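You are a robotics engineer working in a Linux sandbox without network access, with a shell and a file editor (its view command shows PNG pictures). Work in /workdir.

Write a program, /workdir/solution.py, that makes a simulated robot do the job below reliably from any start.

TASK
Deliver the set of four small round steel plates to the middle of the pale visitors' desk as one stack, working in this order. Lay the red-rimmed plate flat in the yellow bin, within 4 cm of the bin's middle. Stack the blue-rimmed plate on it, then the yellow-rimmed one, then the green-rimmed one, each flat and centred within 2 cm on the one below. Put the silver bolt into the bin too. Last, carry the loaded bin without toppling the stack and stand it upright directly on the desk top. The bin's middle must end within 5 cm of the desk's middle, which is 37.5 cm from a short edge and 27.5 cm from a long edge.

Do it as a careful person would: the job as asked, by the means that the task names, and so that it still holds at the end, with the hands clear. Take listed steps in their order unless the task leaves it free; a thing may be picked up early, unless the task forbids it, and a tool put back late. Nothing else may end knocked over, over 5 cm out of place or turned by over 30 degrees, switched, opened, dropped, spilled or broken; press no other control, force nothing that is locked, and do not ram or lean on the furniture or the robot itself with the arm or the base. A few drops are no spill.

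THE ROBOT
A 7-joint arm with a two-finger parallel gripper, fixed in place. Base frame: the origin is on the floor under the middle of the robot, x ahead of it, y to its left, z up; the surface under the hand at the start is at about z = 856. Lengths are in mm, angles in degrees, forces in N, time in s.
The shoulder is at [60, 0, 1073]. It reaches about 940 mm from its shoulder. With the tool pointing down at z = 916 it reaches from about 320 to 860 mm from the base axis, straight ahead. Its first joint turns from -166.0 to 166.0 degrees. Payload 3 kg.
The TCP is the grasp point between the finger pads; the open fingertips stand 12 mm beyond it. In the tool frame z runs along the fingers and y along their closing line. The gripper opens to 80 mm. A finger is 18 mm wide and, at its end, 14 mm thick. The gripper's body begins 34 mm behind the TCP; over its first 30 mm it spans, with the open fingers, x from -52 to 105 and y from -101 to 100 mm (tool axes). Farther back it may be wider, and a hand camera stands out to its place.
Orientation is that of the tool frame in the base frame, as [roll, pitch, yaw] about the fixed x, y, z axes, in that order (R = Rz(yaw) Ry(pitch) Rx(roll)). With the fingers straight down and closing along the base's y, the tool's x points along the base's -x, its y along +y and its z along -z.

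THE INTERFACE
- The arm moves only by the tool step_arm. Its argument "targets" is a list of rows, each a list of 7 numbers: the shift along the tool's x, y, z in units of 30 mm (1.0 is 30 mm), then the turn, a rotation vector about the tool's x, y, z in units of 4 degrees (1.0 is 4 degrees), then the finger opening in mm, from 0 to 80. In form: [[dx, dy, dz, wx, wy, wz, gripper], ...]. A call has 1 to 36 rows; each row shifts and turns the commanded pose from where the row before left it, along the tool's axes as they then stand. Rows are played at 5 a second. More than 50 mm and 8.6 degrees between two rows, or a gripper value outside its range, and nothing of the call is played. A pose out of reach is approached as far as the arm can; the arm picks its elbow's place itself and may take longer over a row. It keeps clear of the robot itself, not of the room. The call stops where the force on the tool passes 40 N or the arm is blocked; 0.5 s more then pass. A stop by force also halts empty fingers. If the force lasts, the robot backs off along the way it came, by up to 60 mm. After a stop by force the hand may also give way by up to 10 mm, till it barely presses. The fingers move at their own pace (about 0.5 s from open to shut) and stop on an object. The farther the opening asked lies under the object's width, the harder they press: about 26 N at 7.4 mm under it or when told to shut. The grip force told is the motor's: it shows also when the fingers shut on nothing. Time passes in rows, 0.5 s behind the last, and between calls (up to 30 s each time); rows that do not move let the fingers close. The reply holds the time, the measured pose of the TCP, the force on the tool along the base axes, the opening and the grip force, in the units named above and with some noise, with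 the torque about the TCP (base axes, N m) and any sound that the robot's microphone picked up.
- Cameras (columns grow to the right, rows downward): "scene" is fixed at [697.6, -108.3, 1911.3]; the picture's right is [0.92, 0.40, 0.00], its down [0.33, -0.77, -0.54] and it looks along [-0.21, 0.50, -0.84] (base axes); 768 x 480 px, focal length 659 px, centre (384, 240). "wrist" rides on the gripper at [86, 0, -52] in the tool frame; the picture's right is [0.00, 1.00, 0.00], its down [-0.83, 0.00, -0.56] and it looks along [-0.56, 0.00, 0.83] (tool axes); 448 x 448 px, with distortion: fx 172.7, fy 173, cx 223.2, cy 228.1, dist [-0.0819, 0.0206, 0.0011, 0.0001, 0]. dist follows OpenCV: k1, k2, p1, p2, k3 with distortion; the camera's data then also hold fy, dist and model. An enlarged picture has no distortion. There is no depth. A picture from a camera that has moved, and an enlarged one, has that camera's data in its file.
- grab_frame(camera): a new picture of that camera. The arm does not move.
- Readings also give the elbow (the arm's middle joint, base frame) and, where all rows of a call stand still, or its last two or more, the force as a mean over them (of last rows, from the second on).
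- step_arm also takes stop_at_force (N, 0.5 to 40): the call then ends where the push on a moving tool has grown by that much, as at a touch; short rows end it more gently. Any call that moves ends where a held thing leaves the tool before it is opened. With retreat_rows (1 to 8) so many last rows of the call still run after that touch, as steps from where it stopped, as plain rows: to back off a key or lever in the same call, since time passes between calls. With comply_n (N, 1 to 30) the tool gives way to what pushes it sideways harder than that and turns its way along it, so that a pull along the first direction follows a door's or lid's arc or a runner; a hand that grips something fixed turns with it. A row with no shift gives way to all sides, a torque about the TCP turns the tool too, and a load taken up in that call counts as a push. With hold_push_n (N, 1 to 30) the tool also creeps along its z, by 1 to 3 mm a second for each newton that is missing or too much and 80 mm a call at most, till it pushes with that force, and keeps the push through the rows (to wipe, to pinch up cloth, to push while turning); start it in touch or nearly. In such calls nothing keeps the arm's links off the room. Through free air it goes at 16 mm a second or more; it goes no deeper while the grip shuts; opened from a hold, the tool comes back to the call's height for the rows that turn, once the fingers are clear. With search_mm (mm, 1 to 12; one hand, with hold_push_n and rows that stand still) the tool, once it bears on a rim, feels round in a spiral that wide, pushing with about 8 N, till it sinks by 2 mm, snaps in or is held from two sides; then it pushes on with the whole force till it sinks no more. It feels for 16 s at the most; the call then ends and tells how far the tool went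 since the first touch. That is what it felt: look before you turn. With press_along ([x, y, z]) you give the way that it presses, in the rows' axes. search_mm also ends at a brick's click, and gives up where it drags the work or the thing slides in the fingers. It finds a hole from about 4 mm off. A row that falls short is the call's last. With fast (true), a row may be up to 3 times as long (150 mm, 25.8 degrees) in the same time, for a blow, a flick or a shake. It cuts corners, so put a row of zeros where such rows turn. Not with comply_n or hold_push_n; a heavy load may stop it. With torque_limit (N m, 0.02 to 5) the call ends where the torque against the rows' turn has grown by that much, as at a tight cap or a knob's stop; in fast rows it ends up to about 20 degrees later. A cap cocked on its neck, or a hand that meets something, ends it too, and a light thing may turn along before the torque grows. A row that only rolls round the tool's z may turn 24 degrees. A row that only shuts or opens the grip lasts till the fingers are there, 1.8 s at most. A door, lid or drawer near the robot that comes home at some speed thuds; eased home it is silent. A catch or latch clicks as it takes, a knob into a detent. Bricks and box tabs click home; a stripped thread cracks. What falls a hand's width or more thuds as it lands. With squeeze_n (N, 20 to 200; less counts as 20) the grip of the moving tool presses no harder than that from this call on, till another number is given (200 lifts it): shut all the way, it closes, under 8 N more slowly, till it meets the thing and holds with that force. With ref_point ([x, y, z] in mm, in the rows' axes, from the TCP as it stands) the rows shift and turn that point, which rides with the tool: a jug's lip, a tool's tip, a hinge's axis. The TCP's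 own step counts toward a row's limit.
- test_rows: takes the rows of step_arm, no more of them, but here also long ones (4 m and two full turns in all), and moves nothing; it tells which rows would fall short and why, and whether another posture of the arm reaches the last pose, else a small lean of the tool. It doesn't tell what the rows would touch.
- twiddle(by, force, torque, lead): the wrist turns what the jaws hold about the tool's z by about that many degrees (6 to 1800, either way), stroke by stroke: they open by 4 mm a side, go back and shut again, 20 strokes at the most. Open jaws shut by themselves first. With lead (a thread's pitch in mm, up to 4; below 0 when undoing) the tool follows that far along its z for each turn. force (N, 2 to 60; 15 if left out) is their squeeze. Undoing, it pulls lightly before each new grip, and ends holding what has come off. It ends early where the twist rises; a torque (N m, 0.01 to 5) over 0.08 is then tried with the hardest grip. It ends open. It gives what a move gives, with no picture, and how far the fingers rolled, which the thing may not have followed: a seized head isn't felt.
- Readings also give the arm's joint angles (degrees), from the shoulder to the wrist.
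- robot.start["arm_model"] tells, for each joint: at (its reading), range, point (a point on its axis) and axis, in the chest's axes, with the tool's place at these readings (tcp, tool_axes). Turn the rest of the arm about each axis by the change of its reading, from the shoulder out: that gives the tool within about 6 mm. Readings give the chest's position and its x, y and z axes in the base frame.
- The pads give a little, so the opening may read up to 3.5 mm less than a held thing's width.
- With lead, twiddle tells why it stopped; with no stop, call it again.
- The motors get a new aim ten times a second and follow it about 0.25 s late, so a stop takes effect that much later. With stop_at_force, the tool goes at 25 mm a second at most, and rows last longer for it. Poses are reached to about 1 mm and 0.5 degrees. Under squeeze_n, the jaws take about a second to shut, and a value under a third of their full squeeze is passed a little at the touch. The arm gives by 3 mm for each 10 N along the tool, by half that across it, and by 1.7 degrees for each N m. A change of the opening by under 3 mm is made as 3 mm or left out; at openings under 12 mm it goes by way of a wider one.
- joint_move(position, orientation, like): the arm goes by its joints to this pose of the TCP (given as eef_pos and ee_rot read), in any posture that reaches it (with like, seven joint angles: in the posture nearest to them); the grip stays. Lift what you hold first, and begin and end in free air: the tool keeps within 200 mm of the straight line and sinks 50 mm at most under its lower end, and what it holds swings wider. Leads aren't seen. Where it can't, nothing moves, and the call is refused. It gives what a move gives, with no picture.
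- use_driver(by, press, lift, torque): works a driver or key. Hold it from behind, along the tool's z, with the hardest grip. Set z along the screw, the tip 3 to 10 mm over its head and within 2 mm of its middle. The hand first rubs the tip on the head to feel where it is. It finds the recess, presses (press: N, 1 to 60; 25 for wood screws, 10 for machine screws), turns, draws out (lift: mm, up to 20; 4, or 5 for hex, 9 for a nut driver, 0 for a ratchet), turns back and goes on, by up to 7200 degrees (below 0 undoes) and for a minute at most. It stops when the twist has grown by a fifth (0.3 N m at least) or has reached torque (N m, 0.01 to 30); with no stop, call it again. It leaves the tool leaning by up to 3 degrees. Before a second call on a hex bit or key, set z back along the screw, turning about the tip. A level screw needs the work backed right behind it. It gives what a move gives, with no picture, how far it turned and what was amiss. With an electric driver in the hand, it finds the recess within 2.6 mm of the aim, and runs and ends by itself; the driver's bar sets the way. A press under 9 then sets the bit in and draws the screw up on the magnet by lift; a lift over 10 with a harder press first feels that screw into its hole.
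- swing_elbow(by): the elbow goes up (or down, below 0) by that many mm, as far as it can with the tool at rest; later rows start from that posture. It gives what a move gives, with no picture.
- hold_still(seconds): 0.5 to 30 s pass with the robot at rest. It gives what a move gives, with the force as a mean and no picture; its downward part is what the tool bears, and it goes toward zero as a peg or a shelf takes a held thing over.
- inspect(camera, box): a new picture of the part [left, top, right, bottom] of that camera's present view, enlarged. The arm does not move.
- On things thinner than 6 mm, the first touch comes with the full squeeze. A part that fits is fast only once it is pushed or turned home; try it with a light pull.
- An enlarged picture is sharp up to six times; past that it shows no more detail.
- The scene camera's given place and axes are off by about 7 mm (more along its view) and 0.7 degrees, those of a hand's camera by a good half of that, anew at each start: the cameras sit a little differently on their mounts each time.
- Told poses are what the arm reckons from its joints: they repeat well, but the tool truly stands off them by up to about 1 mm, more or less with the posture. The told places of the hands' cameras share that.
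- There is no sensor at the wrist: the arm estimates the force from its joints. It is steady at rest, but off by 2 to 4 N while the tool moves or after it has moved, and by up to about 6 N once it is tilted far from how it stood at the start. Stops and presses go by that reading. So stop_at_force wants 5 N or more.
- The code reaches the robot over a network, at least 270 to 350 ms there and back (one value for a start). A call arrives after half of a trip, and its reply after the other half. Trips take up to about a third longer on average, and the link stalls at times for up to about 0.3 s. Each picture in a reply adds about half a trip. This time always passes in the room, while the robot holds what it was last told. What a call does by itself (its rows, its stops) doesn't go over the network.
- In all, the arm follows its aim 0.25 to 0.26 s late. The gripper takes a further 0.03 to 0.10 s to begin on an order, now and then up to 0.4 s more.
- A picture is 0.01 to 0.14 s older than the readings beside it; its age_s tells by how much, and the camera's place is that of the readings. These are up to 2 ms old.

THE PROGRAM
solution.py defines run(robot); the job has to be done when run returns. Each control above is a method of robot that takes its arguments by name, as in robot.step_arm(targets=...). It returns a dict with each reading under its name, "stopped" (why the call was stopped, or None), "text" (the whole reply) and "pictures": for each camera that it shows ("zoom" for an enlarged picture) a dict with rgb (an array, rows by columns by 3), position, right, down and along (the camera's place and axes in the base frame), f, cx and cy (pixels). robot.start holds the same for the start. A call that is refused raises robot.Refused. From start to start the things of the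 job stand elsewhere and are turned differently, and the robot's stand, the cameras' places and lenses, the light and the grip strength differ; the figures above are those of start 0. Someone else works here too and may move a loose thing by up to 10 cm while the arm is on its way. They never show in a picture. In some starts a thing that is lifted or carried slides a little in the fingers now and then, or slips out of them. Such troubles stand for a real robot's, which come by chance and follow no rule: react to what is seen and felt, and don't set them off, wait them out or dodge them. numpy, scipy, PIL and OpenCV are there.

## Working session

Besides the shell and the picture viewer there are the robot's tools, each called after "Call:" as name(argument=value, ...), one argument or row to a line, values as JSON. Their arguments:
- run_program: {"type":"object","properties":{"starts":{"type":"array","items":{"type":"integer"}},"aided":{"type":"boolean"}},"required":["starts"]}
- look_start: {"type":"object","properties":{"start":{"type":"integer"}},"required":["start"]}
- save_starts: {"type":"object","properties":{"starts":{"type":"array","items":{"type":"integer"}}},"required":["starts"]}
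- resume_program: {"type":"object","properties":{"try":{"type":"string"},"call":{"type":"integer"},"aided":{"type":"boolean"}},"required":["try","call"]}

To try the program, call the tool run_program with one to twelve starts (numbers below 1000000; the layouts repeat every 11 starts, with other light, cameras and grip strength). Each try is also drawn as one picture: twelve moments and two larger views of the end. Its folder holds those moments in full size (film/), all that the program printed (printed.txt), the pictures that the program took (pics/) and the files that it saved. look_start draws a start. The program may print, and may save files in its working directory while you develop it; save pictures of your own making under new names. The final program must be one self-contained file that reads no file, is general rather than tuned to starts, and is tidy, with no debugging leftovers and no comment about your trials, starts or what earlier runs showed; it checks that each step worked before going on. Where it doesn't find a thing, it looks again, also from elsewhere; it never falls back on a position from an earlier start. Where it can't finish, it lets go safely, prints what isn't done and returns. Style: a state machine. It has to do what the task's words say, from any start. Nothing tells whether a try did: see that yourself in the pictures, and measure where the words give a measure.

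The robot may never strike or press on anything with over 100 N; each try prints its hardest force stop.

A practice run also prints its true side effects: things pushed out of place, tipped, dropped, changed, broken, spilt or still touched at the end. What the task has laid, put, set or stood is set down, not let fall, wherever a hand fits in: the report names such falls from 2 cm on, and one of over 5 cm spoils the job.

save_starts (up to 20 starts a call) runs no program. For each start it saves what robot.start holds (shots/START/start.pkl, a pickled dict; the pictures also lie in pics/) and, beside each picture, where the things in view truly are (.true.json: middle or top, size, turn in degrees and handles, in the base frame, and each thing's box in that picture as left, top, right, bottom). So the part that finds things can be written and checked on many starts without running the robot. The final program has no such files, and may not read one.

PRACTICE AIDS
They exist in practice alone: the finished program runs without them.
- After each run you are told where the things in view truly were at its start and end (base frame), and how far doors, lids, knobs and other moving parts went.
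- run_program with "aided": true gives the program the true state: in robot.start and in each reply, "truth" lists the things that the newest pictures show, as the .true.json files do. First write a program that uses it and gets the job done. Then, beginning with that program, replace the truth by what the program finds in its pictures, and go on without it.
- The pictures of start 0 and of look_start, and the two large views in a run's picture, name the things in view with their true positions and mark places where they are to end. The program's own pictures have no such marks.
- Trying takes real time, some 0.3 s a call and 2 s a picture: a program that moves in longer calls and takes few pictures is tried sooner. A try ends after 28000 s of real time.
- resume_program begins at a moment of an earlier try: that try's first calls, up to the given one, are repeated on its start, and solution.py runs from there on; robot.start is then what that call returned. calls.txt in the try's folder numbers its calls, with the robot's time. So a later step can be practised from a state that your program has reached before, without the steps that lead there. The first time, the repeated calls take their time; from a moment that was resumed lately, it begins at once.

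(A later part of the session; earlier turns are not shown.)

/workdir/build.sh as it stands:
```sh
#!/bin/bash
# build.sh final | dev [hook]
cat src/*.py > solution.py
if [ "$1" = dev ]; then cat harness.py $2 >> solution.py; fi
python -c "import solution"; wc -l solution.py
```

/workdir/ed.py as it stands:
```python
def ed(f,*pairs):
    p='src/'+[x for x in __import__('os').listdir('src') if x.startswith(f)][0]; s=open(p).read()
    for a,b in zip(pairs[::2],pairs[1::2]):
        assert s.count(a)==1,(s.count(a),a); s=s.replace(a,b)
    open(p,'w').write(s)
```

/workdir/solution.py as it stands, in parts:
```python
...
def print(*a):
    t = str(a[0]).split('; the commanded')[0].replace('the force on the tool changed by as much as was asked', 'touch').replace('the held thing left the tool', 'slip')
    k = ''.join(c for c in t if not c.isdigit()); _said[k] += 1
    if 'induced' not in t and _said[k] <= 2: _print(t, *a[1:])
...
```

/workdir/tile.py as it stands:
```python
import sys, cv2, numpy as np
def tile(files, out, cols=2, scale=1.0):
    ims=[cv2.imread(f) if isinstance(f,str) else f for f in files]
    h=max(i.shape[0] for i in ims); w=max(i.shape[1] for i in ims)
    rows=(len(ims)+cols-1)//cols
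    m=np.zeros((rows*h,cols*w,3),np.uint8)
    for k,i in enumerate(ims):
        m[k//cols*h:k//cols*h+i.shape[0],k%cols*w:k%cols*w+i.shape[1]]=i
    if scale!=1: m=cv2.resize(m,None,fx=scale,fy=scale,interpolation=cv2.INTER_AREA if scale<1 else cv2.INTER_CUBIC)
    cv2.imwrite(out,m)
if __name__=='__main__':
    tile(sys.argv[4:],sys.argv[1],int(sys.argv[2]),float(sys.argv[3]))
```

Call:
run_program(
  starts=[33,34,35,36,37,38,40,42],
  aided=true,
)

```text
start 33: the program ran to its end; ended at 577 s after 333 calls; force stops 0; side effects: none; picture: runs/046_start33/film.png
truly, at the start (base frame, mm): stop disc middle [349.0, 530.0, 862.0], turned -151.0 degrees; mill bin top [709.0, 371.0, 879.0], turned -45.0 degrees; stop disc middle [515.0, 582.0, 862.0], turned -4.0 degrees; stop disc middle [413.0, 246.0, 862.0], turned -5.0 degrees; stop disc middle [496.0, 282.0, 862.0], turned 147.0 degrees; bolt middle [431.0, 438.0, 865.0], turned 142.0 degrees; worn end mill bin middle [709.0, 371.0, 910.0], turned -45.0 degrees; visitor counter top [537.0, 519.0, 856.0], turned -64.0 degrees; potted plant middle [282.0, 633.0, 933.0], turned -45.0 degrees
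truly, at the end (base frame, mm): stop disc middle [508.0, 520.0, 866.0], turned 158.0 degrees; mill bin top [540.0, 522.0, 860.0], turned -45.0 degrees; stop disc middle [507.0, 520.0, 878.0], turned -7.0 degrees; stop disc middle [501.0, 528.0, 890.0], turned -7.0 degrees; stop disc middle [500.0, 528.0, 902.0], turned 158.0 degrees; bolt middle [510.0, 466.0, 869.0], turned 134.0 degrees; worn end mill bin middle [540.0, 522.0, 891.0], turned -45.0 degrees; visitor counter top [537.0, 519.0, 856.0], turned -64.0 degrees; potted plant middle [282.0, 633.0, 933.0], turned -45.0 degrees; bench scale middle [696.0, 358.0, 865.0], turned -45.0 degrees; leaflet box middle [575.0, 780.0, 886.0], turned -64.0 degrees; bench scale tare button middle [674.0, 258.0, 875.0], slid to -0.0 (shut 0.0, open 2.0); bowl of dried flowers middle [325.0, 771.0, 911.0], turned -45.0 degrees
truly, parts that move: bench scale tare button slides from 0 (shut) to 2 (open) mm: 0.2 at the start, -0 to 0.2 on the way, -0 at the end
carry (red): stopped in row 6: slip
approach (bolt): it isn't where it was
bin@140 -> s-37,149,0/9 s-37,153,12/9 s-37,155,24/9 s-38,164,34/9 b-72,105,10/9 w-13,137,27/9
carry_bin (bin): stopped in row 5: slip
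set_down (green): stopped in row 4: slip
Done: the loaded bin stands at the desk's middle.
574 s ?red _red _blu _yel _gre ?bol _bol surveybin surveybin _gre ?gre _gre

start 34: the program ran to its end; ended at 436 s after 245 calls; force stops 0; side effects: none; picture: runs/046_start34/film.png
truly, at the start (base frame, mm): stop disc middle [292.0, 520.0, 862.0], turned 52.0 degrees; mill bin top [668.0, 340.0, 879.0], turned -45.0 degrees; stop disc middle [553.0, 414.0, 862.0], turned 119.0 degrees; stop disc middle [371.0, 226.0, 862.0], turned -158.0 degrees; stop disc middle [453.0, 97.0, 862.0], turned 23.0 degrees; bolt middle [693.0, 614.0, 865.0], turned -90.0 degrees; worn end mill bin middle [669.0, 340.0, 910.0], turned -45.0 degrees; visitor counter top [501.0, 484.0, 856.0], turned -64.0 degrees; bench scale tare button middle [633.0, 228.0, 875.0], slid to 0.2 (shut 0.0, open 2.0); bench scale middle [655.0, 327.0, 865.0], turned -45.0 degrees
truly, at the end (base frame, mm): stop disc middle [473.0, 487.0, 866.0], turned 40.0 degrees; mill bin top [505.0, 484.0, 860.0], turned -44.0 degrees; stop disc middle [473.0, 487.0, 878.0], turned 34.0 degrees; stop disc middle [470.0, 489.0, 890.0], turned -157.0 degrees; stop disc middle [463.0, 495.0, 902.0], turned 22.0 degrees; bolt middle [479.0, 434.0, 869.0], turned 136.0 degrees; worn end mill bin middle [505.0, 484.0, 891.0], turned -44.0 degrees; visitor counter top [501.0, 484.0, 856.0], turned -64.0 degrees; potted plant middle [241.0, 603.0, 933.0], turned -45.0 degrees; bench scale middle [655.0, 327.0, 865.0], turned -45.0 degrees; bench scale tare button middle [633.0, 228.0, 875.0], slid to -0.0 (shut 0.0, open 2.0); leaflet box middle [540.0, 745.0, 886.0], turned -64.0 degrees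; bowl of dried flowers middle [285.0, 740.0, 911.0], turned -45.0 degrees
truly, parts that move: bench scale tare button slides from 0 (shut) to 2 (open) mm: 0.2 at the start, -0 to 0.2 on the way, -0 at the end
bin@110 -> s-33,136,0/10 s-32,138,12/10 s-33,145,23/10 s-34,159,33/10 b-66,86,12/10 w-12,116,29/10
Done: the loaded bin stands at the desk's middle.
432 s _red _red _blu _blu _yel _gre _bol _bol surveybin

start 35: the program ran to its end; ended at 1734 s after 981 calls; force stops 0; side effects: none; picture: runs/046_start35/film.png
truly, at the start (base frame, mm): stop disc middle [584.0, 437.0, 862.0], turned -76.0 degrees; mill bin top [723.0, 285.0, 879.0], turned -45.0 degrees; stop disc middle [501.0, 320.0, 862.0], turned -58.0 degrees; stop disc middle [436.0, 175.0, 862.0], turned -40.0 degrees; stop disc middle [402.0, 262.0, 862.0], turned 9.0 degrees; bolt middle [658.0, 529.0, 865.0], turned 106.0 degrees; worn end mill bin middle [724.0, 285.0, 910.0], turned -45.0 degrees; visitor counter top [501.0, 484.0, 856.0], turned -64.0 degrees; potted plant middle [296.0, 548.0, 933.0], turned -45.0 degrees
truly, at the end (base frame, mm): stop disc middle [476.0, 484.0, 866.0], turned -118.0 degrees; mill bin top [505.0, 487.0, 860.0], turned -50.0 degrees; stop disc middle [474.0, 484.0, 878.0], turned 147.0 degrees; stop disc middle [474.0, 483.0, 890.0], turned -53.0 degrees; stop disc middle [473.0, 483.0, 902.0], turned 18.0 degrees; bolt middle [426.0, 472.0, 869.0], turned 110.0 degrees; worn end mill bin middle [505.0, 487.0, 891.0], turned -50.0 degrees; visitor counter top [501.0, 484.0, 856.0], turned -64.0 degrees; potted plant middle [296.0, 548.0, 933.0], turned -45.0 degrees; bowl of dried flowers middle [340.0, 685.0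, 911.0], turned -45.0 degrees; leaflet box middle [540.0, 745.0, 886.0], turned -64.0 degrees; bench scale middle [711.0, 272.0, 865.0], turned -45.0 degrees
truly, parts that move: bench scale tare button slides from 0 (shut) to 2 (open) mm: 0.2 at the start, -0 to 0.4 on the way, -0 at the end
carry (red): stopped in row 11: slip
carry (blue): stopped in row 6: slip
carry (blue): stopped in row 4: slip
bin@80 -> s-26,104,5/14 s-26,130,8/37 s-26,137,18/37 s-24,142,30/37 b-64,129,2/14 w-3,94,34/14
carry (green): stopped in row 4: slip
grip (yellow): the fingers are 0 mm apart
carry (yellow): stopped in row 10: slip
Done: the loaded bin stands at the desk's middle.
1730 s ?red _red ?blu ?blu _blu _yel _gre _bol _bol surveybin ?gre ?gre _gre ?yel ~yel ?yel ?blu ~yel ?yel ?blu ~yel ?yel ?blu ~yel ?yel ?blu ~yel ?yel ?blu ~yel ?yel ?red ?blu ?yel _red ~blu ?blu _blu _red _blu _yel _gre

start 36: the program ran to its end; ended at 326 s after 191 calls; force stops 0; side effects: none; picture: runs/046_start36/film.png
truly, at the start (base frame, mm): stop disc middle [391.0, 353.0, 862.0], turned -22.0 degrees; mill bin top [750.0, 329.0, 879.0], turned -45.0 degrees; stop disc middle [482.0, 589.0, 862.0], turned 117.0 degrees; stop disc middle [499.0, 419.0, 862.0], turned -17.0 degrees; stop disc middle [464.0, 173.0, 862.0], turned -36.0 degrees; bolt middle [605.0, 419.0, 865.0], turned -131.0 degrees; worn end mill bin middle [751.0, 329.0, 910.0], turned -45.0 degrees; visitor counter top [537.0, 519.0, 856.0], turned -64.0 degrees
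truly, at the end (base frame, mm): stop disc middle [514.0, 522.0, 866.0], turned -30.0 degrees; mill bin top [542.0, 522.0, 860.0], turned -51.0 degrees; stop disc middle [515.0, 523.0, 878.0], turned 107.0 degrees; stop disc middle [515.0, 523.0, 890.0], turned -28.0 degrees; stop disc middle [514.0, 525.0, 902.0], turned -41.0 degrees; bolt middle [518.0, 461.0, 867.0], turned -55.0 degrees; worn end mill bin middle [542.0, 522.0, 891.0], turned -51.0 degrees; visitor counter top [537.0, 519.0, 856.0], turned -64.0 degrees; potted plant middle [323.0, 592.0, 933.0], turned -45.0 degrees; bowl of dried flowers middle [367.0, 729.0, 911.0], turned -45.0 degrees; leaflet box middle [575.0, 780.0, 886.0], turned -64.0 degrees; bench scale middle [737.0, 316.0, 865.0], turned -45.0 degrees; bench scale tare button middle [716.0, 216.0, 875.0], slid to -0.0 (shut 0.0, open 2.0)
truly, parts that move: bench scale tare button slides from 0 (shut) to 2 (open) mm: 0.2 at the start, -0 to 0.4 on the way, -0 at the end
bin@140 -> s-34,155,0/8 s-32,158,12/8 s-32,159,24/8 s-31,163,35/8 b-71,107,8/61 w-13,142,27/8
Done: the loaded bin stands at the desk's middle.
322 s _red _blu _yel _gre _bol _bol surveybin

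start 37: the program ran to its end; ended at 379 s after 220 calls; force stops 0; side effects: none; picture: runs/046_start37/film.png
truly, at the start (base frame, mm): stop disc middle [535.0, 456.0, 862.0], turned -110.0 degrees; mill bin top [669.0, 294.0, 879.0], turned -45.0 degrees; stop disc middle [470.0, 333.0, 862.0], turned 100.0 degrees; stop disc middle [351.0, 348.0, 862.0], turned 3.0 degrees; stop disc middle [470.0, 172.0, 862.0], turned -94.0 degrees; bolt middle [684.0, 489.0, 865.0], turned 77.0 degrees; worn end mill bin middle [669.0, 295.0, 910.0], turned -45.0 degrees; visitor counter top [501.0, 484.0, 856.0], turned -64.0 degrees; bench scale tare button middle [634.0, 182.0, 875.0], slid to 0.2 (shut 0.0, open 2.0)
truly, at the end (base frame, mm): stop disc middle [480.0, 478.0, 866.0], turned -112.0 degrees; mill bin top [505.0, 485.0, 860.0], turned -44.0 degrees; stop disc middle [480.0, 480.0, 878.0], turned 100.0 degrees; stop disc middle [480.0, 480.0, 890.0], turned 2.0 degrees; stop disc middle [483.0, 480.0, 902.0], turned -96.0 degrees; bolt middle [489.0, 425.0, 869.0], turned 136.0 degrees; worn end mill bin middle [505.0, 485.0, 891.0], turned -44.0 degrees; visitor counter top [501.0, 484.0, 856.0], turned -64.0 degrees; potted plant middle [242.0, 556.0, 933.0], turned -45.0 degrees; bench scale middle [656.0, 281.0, 865.0], turned -45.0 degrees; bowl of dried flowers middle [286.0, 694.0, 911.0], turned -45.0 degrees; leaflet box middle [540.0, 745.0, 886.0], turned -64.0 degrees; bench scale tare button middle [634.0, 182.0, 875.0], slid to -0.0 (shut 0.0, open 2.0)
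truly, parts that move: bench scale tare button slides from 0 (shut) to 2 (open) mm: 0.2 at the start, -0 to 0.2 on the way, -0 at the end
bin@160 -> s-19,165,-1/8 s-18,168,11/8 s-18,171,23/8 s-15,174,35/8 b-52,117,9/8 w3,154,26/8
carry_bin (bin): stopped in row 8: slip
Done: the loaded bin stands at the desk's middle.
376 s _red _blu _yel _gre _bol _bol surveybin surveybin

start 38: the program ran to its end; ended at 310 s after 181 calls; force stops 0; side effects: none; picture: runs/046_start38/film.png
truly, at the start (base frame, mm): stop disc middle [404.0, 520.0, 862.0], turned -50.0 degrees; mill bin top [669.0, 269.0, 879.0], turned -45.0 degrees; stop disc middle [427.0, 340.0, 862.0], turned -24.0 degrees; stop disc middle [470.0, 196.0, 862.0], turned 34.0 degrees; stop disc middle [447.0, 30.0, 862.0], turned 128.0 degrees; bolt middle [561.0, 545.0, 865.0], turned -177.0 degrees; worn end mill bin middle [669.0, 269.0, 910.0], turned -45.0 degrees; visitor counter top [501.0, 413.0, 856.0], turned -64.0 degrees
truly, at the end (base frame, mm): stop disc middle [474.0, 414.0, 866.0], turned 113.0 degrees; mill bin top [504.0, 416.0, 860.0], turned -45.0 degrees; stop disc middle [470.0, 419.0, 878.0], turned -23.0 degrees; stop disc middle [475.0, 414.0, 890.0], turned 14.0 degrees; stop disc middle [469.0, 420.0, 902.0], turned 127.0 degrees; bolt middle [475.0, 366.0, 869.0], turned 134.0 degrees; worn end mill bin middle [504.0, 416.0, 891.0], turned -45.0 degrees; visitor counter top [501.0, 413.0, 856.0], turned -64.0 degrees; potted plant middle [242.0, 531.0, 933.0], turned -45.0 degrees; bench scale middle [656.0, 256.0, 865.0], turned -45.0 degrees; bench scale tare button middle [634.0, 157.0, 875.0], slid to -0.0 (shut 0.0, open 2.0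); leaflet box middle [540.0, 674.0, 886.0], turned -64.0 degrees; bowl of dried flowers middle [285.0, 669.0, 911.0], turned -45.0 degrees
truly, parts that move: bench scale tare button slides from 0 (shut) to 2 (open) mm: 0.2 at the start, -0 to 0.2 on the way, -0 at the end
bin@150 -> s-40,166,-1/8 s-40,173,10/8 s-40,174,22/8 s-40,177,34/8 b-74,126,7/8 w-18,151,26/8
Done: the loaded bin stands at the desk's middle.
307 s _red _blu _yel _gre _bol surveybin

start 40: the program ran to its end; ended at 311 s after 181 calls; force stops 0; side effects: none; picture: runs/046_start40/film.png
truly, at the start (base frame, mm): stop disc middle [411.0, 418.0, 862.0], turned 141.0 degrees; mill bin top [659.0, 284.0, 879.0], turned -45.0 degrees; stop disc middle [501.0, 534.0, 862.0], turned 56.0 degrees; stop disc middle [414.0, 266.0, 862.0], turned 27.0 degrees; stop disc middle [484.0, 181.0, 862.0], turned -127.0 degrees; bolt middle [484.0, 403.0, 865.0], turned -141.0 degrees; worn end mill bin middle [659.0, 285.0, 910.0], turned -45.0 degrees; visitor counter top [501.0, 484.0, 856.0], turned -64.0 degrees; bench scale tare button middle [624.0, 172.0, 875.0], slid to 0.2 (shut 0.0, open 2.0); bench scale middle [646.0, 272.0, 865.0], turned -45.0 degrees
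truly, at the end (base frame, mm): stop disc middle [479.0, 481.0, 866.0], turned 141.0 degrees; mill bin top [506.0, 487.0, 860.0], turned -44.0 degrees; stop disc middle [480.0, 482.0, 878.0], turned 57.0 degrees; stop disc middle [480.0, 482.0, 890.0], turned -4.0 degrees; stop disc middle [479.0, 482.0, 902.0], turned -166.0 degrees; bolt middle [488.0, 426.0, 869.0], turned 134.0 degrees; worn end mill bin middle [506.0, 487.0, 891.0], turned -44.0 degrees; visitor counter top [501.0, 484.0, 856.0], turned -64.0 degrees; potted plant middle [233.0, 547.0, 933.0], turned -45.0 degrees; bowl of dried flowers middle [276.0, 684.0, 911.0], turned -45.0 degrees; bench scale middle [646.0, 272.0, 865.0], turned -45.0 degrees; leaflet box middle [540.0, 745.0, 886.0], turned -64.0 degrees; bench scale tare button middle [624.0, 172.0, 875.0], slid to -0.0 (shut 0.0, open 2.0)
truly, parts that move: bench scale tare button slides from 0 (shut) to 2 (open) mm: 0.2 at the start, -0 to 0.2 on the way, -0 at the end
bin@50 -> s-17,76,10/0 s-16,77,22/0 s-16,77,34/0 s-16,77,46/0 b-50,31,13/0 w5,61,35/0
Done: the loaded bin stands at the desk's middle.
307 s _red _blu _yel _gre _bol surveybin

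start 42: the program ran to its end; ended at 335 s after 187 calls; force stops 0; side effects: none; picture: runs/046_start42/film.png
truly, at the start (base frame, mm): stop disc middle [582.0, 564.0, 862.0], turned -107.0 degrees; mill bin top [728.0, 352.0, 879.0], turned -45.0 degrees; stop disc middle [435.0, 518.0, 862.0], turned 132.0 degrees; stop disc middle [420.0, 222.0, 862.0], turned -63.0 degrees; stop disc middle [396.0, 338.0, 862.0], turned 72.0 degrees; bolt middle [514.0, 616.0, 865.0], turned 105.0 degrees; worn end mill bin middle [728.0, 352.0, 910.0], turned -45.0 degrees; visitor counter top [501.0, 554.0, 856.0], turned -64.0 degrees; potted plant middle [301.0, 614.0, 933.0], turned -45.0 degrees
truly, at the end (base frame, mm): stop disc middle [479.0, 554.0, 866.0], turned -118.0 degrees; mill bin top [506.0, 558.0, 860.0], turned -50.0 degrees; stop disc middle [480.0, 555.0, 878.0], turned 98.0 degrees; stop disc middle [481.0, 556.0, 890.0], turned -72.0 degrees; stop disc middle [482.0, 557.0, 902.0], turned 61.0 degrees; bolt middle [485.0, 498.0, 869.0], turned 128.0 degrees; worn end mill bin middle [506.0, 558.0, 891.0], turned -50.0 degrees; visitor counter top [501.0, 554.0, 856.0], turned -64.0 degrees; potted plant middle [301.0, 614.0, 933.0], turned -45.0 degrees; bowl of dried flowers middle [344.0, 752.0, 911.0], turned -45.0 degrees; leaflet box middle [540.0, 816.0, 886.0], turned -64.0 degrees; bench scale middle [715.0, 339.0, 865.0], turned -45.0 degrees; bench scale tare button middle [693.0, 239.0, 875.0], slid to -0.0 (shut 0.0, open 2.0)
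truly, parts that move: bench scale tare button slides from 0 (shut) to 2 (open) mm: 0.2 at the start, -0 to 0.4 on the way, -0 at the end
bin@40 -> s-27,67,10/0 s-25,68,22/0 s-25,67,34/0 s-24,68,46/0 b-59,20,13/0 w-5,52,35/0
Done: the loaded bin stands at the desk's middle.
331 s _red _blu _yel _gre _bol surveybin
```

```bash
cd /workdir && python3 - <<'E'
from ed import ed
ed('a','''"""Stack four steel plates in the yellow bin, add the bolt, and stand the bin at the desk's middle.

''','''"""Stack four steel plates in the yellow bin, add the bolt, and stand the bin at the desk's middle.

The bin's front edge rests on the tare button of a scale, so the empty bin is first set back a little.
''')
E
./build.sh final && awk 'length>120' solution.py; grep -n -i "truth\|pickle\|open(\|imwrite\|HOOK" solution.py; python3 -m pyflakes solution.py 2>&1 | head; diff final_v2.py solution.py
```

```text
1489 solution.py
python3.13: No module named pyflakes
2a3
> The bin's front edge rests on the tare button of a scale, so the empty bin is first set back a little.
26c27
< BIN_FLOOR, BIN_SILL, BIN_RIM, SCALE_HEIGHT = 4.0, 39.0, 70.0, 19.0
---
> BIN_FLOOR, BIN_SILL, BIN_RIM, SCALE_HEIGHT = 4.0, 39.0, 70.0, 18.0
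148a150
> LOADING_PLACE = (13, 0, 0)   # of the bin on the scale; its front edge is clear of the tare button there
154a157
> WALL_FLARE = Rotation.from_euler("x", -3, degrees=True).as_matrix()
441a445,452
> def follow_bin(views, last):
>     """The same for a bin that may have been moved by a hand's width; its last place is favoured."""
>     shifts = np.vstack([circle(40, 0, 6), circle(80, 0, 12)])
>     fits = [fit_bin(views, replace(last, origin=last.origin + shift), UPRIGHT) for shift in shifts]
>     fits = [fit_bin(views, last, UPRIGHT)] + [(tray, 0.85 * support) for tray, support in fits]
>     return max(fits, key=lambda fit: fit[1])
> 
> 
853a865
>     SHIFT_BIN = "shift_bin"
880c892
<         self.fallen = set()    # what has slipped from the hand; it is taken up again wherever it lies
---
>         self.fallen = set()    # what has slipped or strayed; it is taken up again wherever it lies
942a955,959
>     def needs_shifting(self):
>         """Whether the bin is empty, and stands on the scale's tare button or over the scale's edge."""
>         return (self.tray.origin[2] > DESK_Z and apart(self.tray.origin, self.scale.at(LOADING_PLACE)) > 6
>                 and not any(map(self.in_bin, self.things.values())))
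> 
1132c1149,1150
<         return grip_pose(replace(PLATE, tips=-12), Thing(tray.at(self.handle), tray.axes), tray.yaw + 180, 0)
---
>         wall = Thing(tray.at(self.handle), tray.axes @ WALL_FLARE)
>         return grip_pose(replace(PLATE, tips=-12), wall, tray.yaw + 180, 0)
1180c1198
<         if self.waiting():
---
>         if self.waiting() and not self.needs_shifting():
1320c1338
<         tray = stand_bin(views, self.tray, may_lean="bin" in self.fallen)
---
>         tray = stand_bin(views, follow_bin(views, self.tray)[0], may_lean="bin" in self.fallen)
1377c1395
<         tray, support = fit_bin([self.arm.look()], self.tray, UPRIGHT)
---
>         tray, support = follow_bin([self.arm.look()], self.tray)
1378a1397
>             self.fallen.add("bin")
1392c1411,1416
<         return State.CARRY_BIN
---
>         return State.SHIFT_BIN if self.waiting() else State.CARRY_BIN
> 
>     def shift_bin(self):
>         """Stand the empty bin where its load won't press the scale's tare button."""
>         self.take_bin_to(Thing(self.scale.at(LOADING_PLACE), self.scale.axes))
>         return State.INSPECT
1395c1419
<         """Carry the bin slowly and low to the desk's middle, turned so that it and the hand have room there."""
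---
>         """Bring the loaded bin to the desk's middle, turned so that it and the hand have room there."""
1405,1406c1429,1435
<         _, goal, place = option
<         height = DESK_Z + SCALE_HEIGHT * (self.tray.origin[2] > DESK_Z) + 13
---
>         self.take_bin_to(option[2])
>         return State.INSPECT
> 
>     def take_bin_to(self, place):
>         """Carry the held bin slowly and low, the lower the shorter the way; set it down and let go."""
>         goal, lift = self.wall_grip(place), np.clip(apart(self.tray.origin, place.origin) / 6, 2, 13)
>         height = DESK_Z + SCALE_HEIGHT * (self.tray.origin[2] > DESK_Z) + lift
1419d1447
<         return State.INSPECT
```

Call:
run_program(
  starts=[124,125,126,127,128,129,130,131,132,133,134,135],
)

```text
start 124: the program ran to its end; ended at 286 s after 163 calls; force stops 0; side effects: none; picture: runs/047_start124/film.png
truly, at the start (base frame, mm): stop disc middle [391.0, 353.0, 862.0], turned -22.0 degrees; mill bin top [750.0, 329.0, 879.0], turned -45.0 degrees; stop disc middle [481.0, 589.0, 862.0], turned 117.0 degrees; stop disc middle [498.0, 420.0, 862.0], turned -17.0 degrees; stop disc middle [464.0, 173.0, 862.0], turned -36.0 degrees; bolt middle [605.0, 419.0, 865.0], turned -131.0 degrees; worn end mill bin middle [750.0, 329.0, 910.0], turned -45.0 degrees; visitor counter top [536.0, 519.0, 856.0], turned -64.0 degrees; potted plant middle [323.0, 592.0, 933.0], turned -45.0 degrees
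truly, at the end (base frame, mm): stop disc middle [514.0, 516.0, 866.0], turned -28.0 degrees; mill bin top [542.0, 520.0, 860.0], turned -50.0 degrees; stop disc middle [515.0, 516.0, 878.0], turned 108.0 degrees; stop disc middle [515.0, 516.0, 890.0], turned -28.0 degrees; stop disc middle [516.0, 515.0, 902.0], turned -41.0 degrees; bolt middle [522.0, 457.0, 869.0], turned -51.0 degrees; worn end mill bin middle [542.0, 520.0, 891.0], turned -50.0 degrees; visitor counter top [536.0, 519.0, 856.0], turned -64.0 degrees; potted plant middle [323.0, 592.0, 933.0], turned -45.0 degrees; bowl of dried flowers middle [367.0, 729.0, 911.0], turned -45.0 degrees; leaflet box middle [575.0, 780.0, 886.0], turned -64.0 degrees; bench scale middle [737.0, 316.0, 865.0], turned -45.0 degrees; bench scale tare button middle [715.0, 217.0, 875.0], slid to -0.0 (shut 0.0, open 2.0)
truly, parts that move: bench scale tare button slides from 0 (shut) to 2 (open) mm: 0.2 at the start, 0 to 0.2 on the way, -0 at the end
Done: the loaded bin stands at the desk's middle.

start 125: the program ran to its end; ended at 331 s after 193 calls; force stops 0; side effects: none; picture: runs/047_start125/film.png
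truly, at the start (base frame, mm): stop disc middle [535.0, 456.0, 862.0], turned -110.0 degrees; mill bin top [669.0, 294.0, 879.0], turned -45.0 degrees; stop disc middle [470.0, 333.0, 862.0], turned 100.0 degrees; stop disc middle [351.0, 348.0, 862.0], turned 3.0 degrees; stop disc middle [470.0, 172.0, 862.0], turned -94.0 degrees; bolt middle [684.0, 489.0, 865.0], turned 77.0 degrees; worn end mill bin middle [669.0, 295.0, 910.0], turned -45.0 degrees; visitor counter top [501.0, 484.0, 856.0], turned -64.0 degrees; potted plant middle [242.0, 556.0, 933.0], turned -45.0 degrees; bowl of dried flowers middle [286.0, 694.0, 911.0], turned -45.0 degrees
truly, at the end (base frame, mm): stop disc middle [477.0, 481.0, 866.0], turned -112.0 degrees; mill bin top [505.0, 487.0, 860.0], turned -45.0 degrees; stop disc middle [477.0, 480.0, 878.0], turned 100.0 degrees; stop disc middle [476.0, 480.0, 890.0], turned 3.0 degrees; stop disc middle [475.0, 481.0, 902.0], turned -94.0 degrees; bolt middle [491.0, 421.0, 869.0], turned 134.0 degrees; worn end mill bin middle [505.0, 487.0, 891.0], turned -45.0 degrees; visitor counter top [501.0, 484.0, 856.0], turned -64.0 degrees; potted plant middle [242.0, 556.0, 933.0], turned -45.0 degrees; bowl of dried flowers middle [286.0, 694.0, 911.0], turned -45.0 degrees; bench scale middle [656.0, 281.0, 865.0], turned -45.0 degrees; leaflet box middle [540.0, 745.0, 886.0], turned -64.0 degrees; bench scale tare button middle [634.0, 182.0, 875.0], slid to -0.0 (shut 0.0, open 2.0)
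truly, parts that move: bench scale tare button slides from 0 (shut) to 2 (open) mm: 0.2 at the start, -0 to 0.3 on the way, -0 at the end
Done: the loaded bin stands at the desk's middle.

start 126: the program ran to its end; ended at 262 s after 147 calls; force stops 0; side effects: none; picture: runs/047_start126/film.png
truly, at the start (base frame, mm): stop disc middle [404.0, 520.0, 862.0], turned -50.0 degrees; mill bin top [669.0, 269.0, 879.0], turned -45.0 degrees; stop disc middle [427.0, 340.0, 862.0], turned -24.0 degrees; stop disc middle [470.0, 196.0, 862.0], turned 34.0 degrees; stop disc middle [447.0, 30.0, 862.0], turned 128.0 degrees; bolt middle [561.0, 545.0, 865.0], turned -177.0 degrees; worn end mill bin middle [669.0, 269.0, 910.0], turned -45.0 degrees; visitor counter top [501.0, 413.0, 856.0], turned -64.0 degrees; bench scale tare button middle [634.0, 157.0, 875.0], slid to 0.2 (shut 0.0, open 2.0)
truly, at the end (base frame, mm): stop disc middle [478.0, 410.0, 866.0], turned -68.0 degrees; mill bin top [506.0, 415.0, 860.0], turned -45.0 degrees; stop disc middle [477.0, 409.0, 878.0], turned -24.0 degrees; stop disc middle [478.0, 409.0, 890.0], turned 14.0 degrees; stop disc middle [477.0, 408.0, 902.0], turned 127.0 degrees; bolt middle [489.0, 354.0, 869.0], turned 135.0 degrees; worn end mill bin middle [506.0, 415.0, 891.0], turned -45.0 degrees; visitor counter top [501.0, 413.0, 856.0], turned -64.0 degrees; potted plant middle [242.0, 531.0, 933.0], turned -45.0 degrees; bench scale middle [656.0, 256.0, 865.0], turned -45.0 degrees; bench scale tare button middle [634.0, 157.0, 875.0], slid to -0.0 (shut 0.0, open 2.0); leaflet box middle [540.0, 674.0, 886.0], turned -64.0 degrees; bowl of dried flowers middle [285.0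, 669.0, 911.0], turned -45.0 degrees
truly, parts that move: bench scale tare button slides from 0 (shut) to 2 (open) mm: 0.2 at the start, -0 to 0.2 on the way, -0 at the end
Done: the loaded bin stands at the desk's middle.

start 127: the program ran to its end; ended at 625 s after 327 calls; force stops 0; side effects: none; picture: runs/047_start127/film.png
truly, at the start (base frame, mm): stop disc middle [270.0, 317.0, 862.0], turned -131.0 degrees; mill bin top [631.0, 256.0, 879.0], turned -45.0 degrees; stop disc middle [404.0, 612.0, 862.0], turned -63.0 degrees; stop disc middle [423.0, 91.0, 862.0], turned -69.0 degrees; stop disc middle [387.0, 289.0, 862.0], turned -44.0 degrees; bolt middle [692.0, 531.0, 865.0], turned -115.0 degrees; worn end mill bin middle [631.0, 257.0, 910.0], turned -45.0 degrees; visitor counter top [466.0, 448.0, 856.0], turned -64.0 degrees; potted plant middle [204.0, 518.0, 933.0], turned -45.0 degrees; bowl of dried flowers middle [248.0, 656.0, 911.0], turned -45.0 degrees
truly, at the end (base frame, mm): stop disc middle [452.0, 456.0, 866.0], turned -140.0 degrees; mill bin top [470.0, 452.0, 860.0], turned -44.0 degrees; stop disc middle [452.0, 456.0, 878.0], turned -113.0 degrees; stop disc middle [451.0, 456.0, 890.0], turned -43.0 degrees; stop disc middle [452.0, 456.0, 902.0], turned -44.0 degrees; bolt middle [454.0, 389.0, 869.0], turned -45.0 degrees; worn end mill bin middle [470.0, 452.0, 891.0], turned -44.0 degrees; visitor counter top [466.0, 448.0, 856.0], turned -64.0 degrees; potted plant middle [204.0, 518.0, 933.0], turned -45.0 degrees; bowl of dried flowers middle [248.0, 656.0, 911.0], turned -45.0 degrees; bench scale middle [618.0, 243.0, 865.0], turned -45.0 degrees; leaflet box middle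 [504.0, 709.0, 886.0], turned -64.0 degrees; bench scale tare button middle [596.0, 144.0, 875.0], slid to -0.0 (shut 0.0, open 2.0)
truly, parts that move: bench scale tare button slides from 0 (shut) to 2 (open) mm: 0.2 at the start, -0 to 0.2 on the way, -0 at the end
carry (yellow): stopped in row 7: the held thing left the tool; the commanded pose is now the measured one
carry (yellow): stopped in row 12: the held thing left the tool; the commanded pose is now the measured one
carry (yellow): stopped in row 16: the held thing left the tool; the commanded pose is now the measured one
Done: the loaded bin stands at the desk's middle.

start 128: the program ran to its end; ended at 2120 s after 1139 calls; force stops 0; side effects: none; picture: runs/047_start128/film.png
truly, at the start (base frame, mm): stop disc middle [411.0, 418.0, 862.0], turned 141.0 degrees; mill bin top [659.0, 284.0, 879.0], turned -45.0 degrees; stop disc middle [501.0, 534.0, 862.0], turned 56.0 degrees; stop disc middle [414.0, 266.0, 862.0], turned 27.0 degrees; stop disc middle [484.0, 181.0, 862.0], turned -127.0 degrees; bolt middle [484.0, 403.0, 865.0], turned -141.0 degrees; worn end mill bin middle [659.0, 285.0, 910.0], turned -45.0 degrees; visitor counter top [501.0, 484.0, 856.0], turned -64.0 degrees; bench scale tare button middle [624.0, 172.0, 875.0], slid to 0.2 (shut 0.0, open 2.0); bench scale middle [646.0, 272.0, 865.0], turned -45.0 degrees
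truly, at the end (base frame, mm): stop disc middle [476.0, 480.0, 866.0], turned 145.0 degrees; mill bin top [505.0, 485.0, 860.0], turned -46.0 degrees; stop disc middle [475.0, 480.0, 878.0], turned 68.0 degrees; stop disc middle [474.0, 480.0, 890.0], turned 22.0 degrees; stop disc middle [474.0, 479.0, 902.0], turned 66.0 degrees; bolt middle [484.0, 419.0, 869.0], turned 133.0 degrees; worn end mill bin middle [505.0, 485.0, 891.0], turned -46.0 degrees; visitor counter top [501.0, 484.0, 856.0], turned -64.0 degrees; potted plant middle [233.0, 547.0, 933.0], turned -45.0 degrees; bowl of dried flowers middle [276.0, 684.0, 911.0], turned -45.0 degrees; bench scale middle [646.0, 272.0, 865.0], turned -45.0 degrees; leaflet box middle [540.0, 745.0, 886.0], turned -64.0 degrees; bench scale tare button middle [624.0, 172.0, 875.0], slid to -0.0 (shut 0.0, open 2.0)
truly, parts that move: bench scale tare button slides from 0 (shut) to 2 (open) mm: 0.2 at the start, -0 to 0.2 on the way, -0 at the end
carry (green): stopped in row 8: the held thing left the tool; the commanded pose is now the measured one
carry (green): stopped in row 13: the held thing left the tool; the commanded pose is now the measured one
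carry (green): stopped in row 7: the held thing left the tool; the commanded pose is now the measured one
grip (blue): the fingers are 0 mm apart
carry (green): stopped in row 6: the held thing left the tool; the commanded pose is now the measured one
set_down (blue): stopped in row 3: the force on the tool changed by as much as was asked; the commanded pose now lies on the row's line, as far along as the tool got
carry (yellow): stopped in row 4: the held thing left the tool; the commanded pose is now the measured one
carry (yellow): stopped in row 5: the held thing left the tool; the commanded pose is now the measured one
carry (green): stopped in row 26: the held thing left the tool; the commanded pose is now the measured one
Done: the loaded bin stands at the desk's middle.

start 129: the program ran to its end; ended at 451 s after 261 calls; force stops 0; side effects: none; picture: runs/047_start129/film.png
truly, at the start (base frame, mm): stop disc middle [515.0, 320.0, 862.0], turned -85.0 degrees; mill bin top [756.0, 253.0, 879.0], turned -45.0 degrees; stop disc middle [611.0, 561.0, 862.0], turned -145.0 degrees; stop disc middle [401.0, 248.0, 862.0], turned -24.0 degrees; stop disc middle [580.0, 172.0, 862.0], turned -78.0 degrees; bolt middle [707.0, 567.0, 865.0], turned 153.0 degrees; worn end mill bin middle [756.0, 253.0, 910.0], turned -45.0 degrees; visitor counter top [536.0, 448.0, 856.0], turned -64.0 degrees; potted plant middle [329.0, 516.0, 933.0], turned -45.0 degrees; bowl of dried flowers middle [372.0, 653.0, 911.0], turned -45.0 degrees
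truly, at the end (base frame, mm): stop disc middle [515.0, 448.0, 866.0], turned -91.0 degrees; stop disc middle [514.0, 448.0, 878.0], turned -163.0 degrees; stop disc middle [515.0, 448.0, 890.0], turned -28.0 degrees; stop disc middle [515.0, 448.0, 902.0], turned -118.0 degrees; bolt middle [522.0, 392.0, 867.0], turned 126.0 degrees; worn end mill bin middle [542.0, 450.0, 891.0], turned -50.0 degrees; potted plant middle [329.0, 516.0, 933.0], turned -45.0 degrees; bowl of dried flowers middle [372.0, 653.0, 911.0], turned -45.0 degrees; leaflet box middle [575.0, 710.0, 886.0], turned -64.0 degrees; bench scale middle [743.0, 240.0, 865.0], turned -45.0 degrees; bench scale tare button middle [721.0, 140.0, 875.0], slid to -0.0 (shut 0.0, open 2.0)
truly, parts that move: bench scale tare button slides from 0 (shut) to 2 (open) mm: 0.2 at the start, -0 to 0.2 on the way, -0 at the end
carry (green): stopped in row 5: the held thing left the tool; the commanded pose is now the measured one
carry (bolt): stopped in row 4: the held thing left the tool; the commanded pose is now the measured one
Done: the loaded bin stands at the desk's middle.

start 130: the program ran to its end; ended at 410 s after 242 calls; force stops 0; side effects: none; picture: runs/047_start130/film.png
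truly, at the start (base frame, mm): stop disc middle [582.0, 564.0, 862.0], turned -107.0 degrees; mill bin top [728.0, 352.0, 879.0], turned -45.0 degrees; stop disc middle [436.0, 518.0, 862.0], turned 132.0 degrees; stop disc middle [420.0, 222.0, 862.0], turned -63.0 degrees; stop disc middle [396.0, 338.0, 862.0], turned 72.0 degrees; bolt middle [514.0, 616.0, 865.0], turned 105.0 degrees; worn end mill bin middle [728.0, 352.0, 910.0], turned -45.0 degrees; visitor counter top [501.0, 554.0, 856.0], turned -64.0 degrees; potted plant middle [301.0, 614.0, 933.0], turned -45.0 degrees
truly, at the end (base frame, mm): stop disc middle [479.0, 558.0, 866.0], turned -167.0 degrees; mill bin top [507.0, 557.0, 860.0], turned -54.0 degrees; stop disc middle [480.0, 558.0, 878.0], turned 92.0 degrees; stop disc middle [481.0, 559.0, 890.0], turned -46.0 degrees; stop disc middle [482.0, 560.0, 902.0], turned 59.0 degrees; bolt middle [483.0, 496.0, 869.0], turned 125.0 degrees; worn end mill bin middle [507.0, 557.0, 891.0], turned -54.0 degrees; visitor counter top [501.0, 554.0, 856.0], turned -64.0 degrees; potted plant middle [301.0, 614.0, 933.0], turned -45.0 degrees; bowl of dried flowers middle [344.0, 752.0, 911.0], turned -45.0 degrees; leaflet box middle [540.0, 815.0, 886.0], turned -64.0 degrees; bench scale middle [715.0, 339.0, 865.0], turned -45.0 degrees; bench scale tare button middle [693.0, 239.0, 875.0], slid to -0.0 (shut 0.0, open 2.0)
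truly, parts that move: bench scale tare button slides from 0 (shut) to 2 (open) mm: 0.2 at the start, -0 to 0.2 on the way, -0 at the end
carry (red): stopped in row 16: the held thing left the tool; the commanded pose is now the measured one
carry (yellow): stopped in row 10: the held thing left the tool; the commanded pose is now the measured one
Done: the loaded bin stands at the desk's middle.

start 131: the program ran to its end; ended at 253 s after 147 calls; force stops 0; side effects: none; picture: runs/047_start131/film.png
truly, at the start (base frame, mm): stop disc middle [356.0, 632.0, 862.0], turned 59.0 degrees; mill bin top [672.0, 337.0, 879.0], turned -45.0 degrees; stop disc middle [479.0, 391.0, 862.0], turned -97.0 degrees; stop disc middle [407.0, 175.0, 862.0], turned 128.0 degrees; stop disc middle [509.0, 198.0, 862.0], turned -51.0 degrees; bolt middle [417.0, 525.0, 865.0], turned 79.0 degrees; worn end mill bin middle [672.0, 337.0, 910.0], turned -45.0 degrees; visitor counter top [501.0, 484.0, 856.0], turned -64.0 degrees; potted plant middle [245.0, 600.0, 933.0], turned -45.0 degrees; bowl of dried flowers middle [289.0, 737.0, 911.0], turned -45.0 degrees
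truly, at the end (base frame, mm): stop disc middle [477.0, 480.0, 866.0], turned -148.0 degrees; mill bin top [505.0, 485.0, 860.0], turned -45.0 degrees; stop disc middle [478.0, 482.0, 878.0], turned -98.0 degrees; stop disc middle [478.0, 483.0, 890.0], turned 127.0 degrees; stop disc middle [479.0, 484.0, 902.0], turned -52.0 degrees; bolt middle [487.0, 425.0, 869.0], turned 134.0 degrees; worn end mill bin middle [505.0, 485.0, 891.0], turned -45.0 degrees; visitor counter top [501.0, 484.0, 856.0], turned -64.0 degrees; potted plant middle [245.0, 600.0, 933.0], turned -45.0 degrees; bench scale middle [659.0, 324.0, 865.0], turned -45.0 degrees; leaflet box middle [540.0, 745.0, 886.0], turned -64.0 degrees; bench scale tare button middle [637.0, 224.0, 875.0], slid to -0.0 (shut 0.0, open 2.0); bowl of dried flowers middle [289.0, 737.0, 911.0], turned -45.0 degrees
truly, parts that move: bench scale tare button slides from 0 (shut) to 2 (open) mm: 0.2 at the start, -0 to 0.2 on the way, -0 at the end
Done: the loaded bin stands at the desk's middle.

start 132: the program ran to its end; ended at 257 s after 147 calls; force stops 0; side effects: none; picture: runs/047_start132/film.png
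truly, at the start (base frame, mm): stop disc middle [349.0, 530.0, 862.0], turned -151.0 degrees; mill bin top [709.0, 371.0, 879.0], turned -45.0 degrees; stop disc middle [515.0, 582.0, 862.0], turned -4.0 degrees; stop disc middle [413.0, 246.0, 862.0], turned -5.0 degrees; stop disc middle [496.0, 282.0, 862.0], turned 147.0 degrees; bolt middle [431.0, 438.0, 865.0], turned 142.0 degrees; worn end mill bin middle [709.0, 371.0, 910.0], turned -45.0 degrees; visitor counter top [537.0, 519.0, 856.0], turned -64.0 degrees
truly, at the end (base frame, mm): stop disc middle [513.0, 516.0, 866.0], turned 59.0 degrees; mill bin top [541.0, 521.0, 860.0], turned -45.0 degrees; stop disc middle [512.0, 516.0, 878.0], turned -4.0 degrees; stop disc middle [512.0, 514.0, 890.0], turned -5.0 degrees; stop disc middle [513.0, 513.0, 902.0], turned 148.0 degrees; bolt middle [522.0, 454.0, 869.0], turned 134.0 degrees; worn end mill bin middle [541.0, 521.0, 891.0], turned -45.0 degrees; visitor counter top [537.0, 519.0, 856.0], turned -64.0 degrees; potted plant middle [282.0, 633.0, 933.0], turned -45.0 degrees; bench scale middle [696.0, 358.0, 865.0], turned -45.0 degrees; leaflet box middle [575.0, 780.0, 886.0], turned -64.0 degrees; bench scale tare button middle [674.0, 258.0, 875.0], slid to -0.0 (shut 0.0, open 2.0); bowl of dried flowers middle [325.0, 771.0, 911.0], turned -45.0 degrees
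truly, parts that move: bench scale tare button slides from 0 (shut) to 2 (open) mm: 0.2 at the start, -0 to 0.2 on the way, -0 at the end
Done: the loaded bin stands at the desk's middle.

start 133: the program ran to its end; ended at 475 s after 269 calls; force stops 0; side effects: none; picture: runs/047_start133/film.png
truly, at the start (base frame, mm): stop disc middle [292.0, 520.0, 862.0], turned 52.0 degrees; mill bin top [668.0, 340.0, 879.0], turned -45.0 degrees; stop disc middle [553.0, 415.0, 862.0], turned 119.0 degrees; stop disc middle [370.0, 226.0, 862.0], turned -158.0 degrees; stop disc middle [453.0, 97.0, 862.0], turned 23.0 degrees; bolt middle [693.0, 614.0, 865.0], turned -89.0 degrees; worn end mill bin middle [668.0, 341.0, 910.0], turned -45.0 degrees; visitor counter top [501.0, 484.0, 856.0], turned -64.0 degrees
truly, at the end (base frame, mm): stop disc middle [478.0, 481.0, 866.0], turned 21.0 degrees; mill bin top [506.0, 485.0, 860.0], turned -45.0 degrees; stop disc middle [477.0, 482.0, 878.0], turned 118.0 degrees; stop disc middle [476.0, 483.0, 890.0], turned -158.0 degrees; stop disc middle [476.0, 482.0, 902.0], turned 23.0 degrees; bolt middle [488.0, 423.0, 868.0], turned 138.0 degrees; worn end mill bin middle [506.0, 485.0, 891.0], turned -45.0 degrees; visitor counter top [501.0, 484.0, 856.0], turned -64.0 degrees; potted plant middle [241.0, 603.0, 933.0], turned -45.0 degrees; bench scale middle [655.0, 328.0, 865.0], turned -45.0 degrees; bench scale tare button middle [633.0, 228.0, 875.0], slid to -0.0 (shut 0.0, open 2.0); leaflet box middle [540.0, 745.0, 886.0], turned -64.0 degrees; bowl of dried flowers middle [285.0, 740.0, 911.0], turned -45.0 degrees
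truly, parts that move: bench scale tare button slides from 0 (shut) to 2 (open) mm: 0.2 at the start, -0 to 0.4 on the way, -0 at the end
carry (bolt): stopped in row 4: the held thing left the tool; the commanded pose is now the measured one
carry (bolt): stopped in row 3: the held thing left the tool; the commanded pose is now the measured one
Done: the loaded bin stands at the desk's middle.

start 134: the program ran to its end; ended at 365 s after 207 calls; force stops 0; side effects: none; picture: runs/047_start134/film.png
truly, at the start (base frame, mm): stop disc middle [584.0, 437.0, 862.0], turned -76.0 degrees; mill bin top [723.0, 285.0, 879.0], turned -45.0 degrees; stop disc middle [501.0, 320.0, 862.0], turned -58.0 degrees; stop disc middle [436.0, 175.0, 862.0], turned -40.0 degrees; stop disc middle [402.0, 262.0, 862.0], turned 9.0 degrees; bolt middle [658.0, 529.0, 865.0], turned 106.0 degrees; worn end mill bin middle [724.0, 285.0, 910.0], turned -45.0 degrees; visitor counter top [501.0, 484.0, 856.0], turned -64.0 degrees; potted plant middle [296.0, 548.0, 933.0], turned -45.0 degrees
truly, at the end (base frame, mm): stop disc middle [477.0, 485.0, 866.0], turned -73.0 degrees; mill bin top [506.0, 485.0, 860.0], turned -50.0 degrees; stop disc middle [478.0, 486.0, 878.0], turned -64.0 degrees; stop disc middle [479.0, 488.0, 890.0], turned -45.0 degrees; stop disc middle [480.0, 488.0, 902.0], turned 4.0 degrees; bolt middle [483.0, 428.0, 869.0], turned 129.0 degrees; worn end mill bin middle [506.0, 485.0, 891.0], turned -50.0 degrees; visitor counter top [501.0, 484.0, 856.0], turned -64.0 degrees; potted plant middle [296.0, 548.0, 933.0], turned -45.0 degrees; bowl of dried flowers middle [340.0, 685.0, 911.0], turned -45.0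 degrees; leaflet box middle [540.0, 745.0, 886.0], turned -64.0 degrees; bench scale middle [711.0, 272.0, 865.0], turned -45.0 degrees; bench scale tare button middle [689.0, 173.0, 875.0], slid to -0.0 (shut 0.0, open 2.0)
truly, parts that move: bench scale tare button slides from 0 (shut) to 2 (open) mm: 0.2 at the start, -0 to 0.2 on the way, -0 at the end
grip (bolt): the fingers are 0 mm apart
Done: the loaded bin stands at the desk's middle.

start 135: the program ran to its end; ended at 292 s after 164 calls; force stops 0; side effects: none; picture: runs/047_start135/film.png
truly, at the start (base frame, mm): stop disc middle [391.0, 353.0, 862.0], turned -22.0 degrees; mill bin top [750.0, 329.0, 879.0], turned -45.0 degrees; stop disc middle [482.0, 589.0, 862.0], turned 117.0 degrees; stop disc middle [499.0, 419.0, 862.0], turned -17.0 degrees; stop disc middle [464.0, 173.0, 862.0], turned -36.0 degrees; bolt middle [605.0, 419.0, 865.0], turned -131.0 degrees; worn end mill bin middle [751.0, 329.0, 910.0], turned -45.0 degrees; visitor counter top [537.0, 519.0, 856.0], turned -64.0 degrees
truly, at the end (base frame, mm): stop disc middle [513.0, 521.0, 866.0], turned -27.0 degrees; mill bin top [541.0, 523.0, 860.0], turned -50.0 degrees; stop disc middle [513.0, 521.0, 878.0], turned 108.0 degrees; stop disc middle [513.0, 522.0, 890.0], turned -27.0 degrees; stop disc middle [514.0, 523.0, 902.0], turned -41.0 degrees; bolt middle [519.0, 462.0, 869.0], turned -51.0 degrees; worn end mill bin middle [541.0, 523.0, 891.0], turned -50.0 degrees; visitor counter top [537.0, 519.0, 856.0], turned -64.0 degrees; potted plant middle [323.0, 592.0, 933.0], turned -45.0 degrees; bowl of dried flowers middle [367.0, 729.0, 911.0], turned -45.0 degrees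; leaflet box middle [575.0, 780.0, 886.0], turned -64.0 degrees; bench scale middle [737.0, 316.0, 865.0], turned -45.0 degrees; bench scale tare button middle [716.0, 216.0, 875.0], slid to -0.0 (shut 0.0, open 2.0)
truly, parts that move: bench scale tare button slides from 0 (shut) to 2 (open) mm: 0.2 at the start, -0 to 0.4 on the way, -0 at the end
Done: the loaded bin stands at the desk's middle.
```

```bash
cd /workdir && wc -l solution.py && python3 -c "import ast;ast.parse(open('solution.py').read());print('ok')" && grep -n -i -E "truth|pickle|open\(|debug|trial|TODO" solution.py | head; ls runs | tail -15; cat /tmp/fin.py
```

```text
1489 solution.py
ok
046_start38
046_start40
046_start42
047_start124
047_start125
047_start126
047_start127
047_start128
047_start129
047_start130
047_start131
047_start132
047_start133
047_start134
047_start135
import sys,glob,json,cv2,numpy as np
sys.path.insert(0,'/workdir')
from tile import tile
ims=[]
for d in sorted(sum([glob.glob(f'runs/{r}_*') for r in sys.argv[1:]],[])):
    f=sorted(glob.glob(d+'/film/*.png'))[-1]
    W=sorted(glob.glob(d+'/pics/*_wrist.png'),key=lambda f:int(f.split('/')[-1].split('_')[0]))
    im=cv2.imread(W[-1])[60:260,0:200]
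    im=cv2.resize(cv2.rotate(im,cv2.ROTATE_180),(260,260),interpolation=cv2.INTER_CUBIC)
    cv2.putText(im,d[5:],(2,14),0,.5,(255,0,255),1); ims.append(im)
tile(ims,'/tmp/t.png',6,1.0)
```

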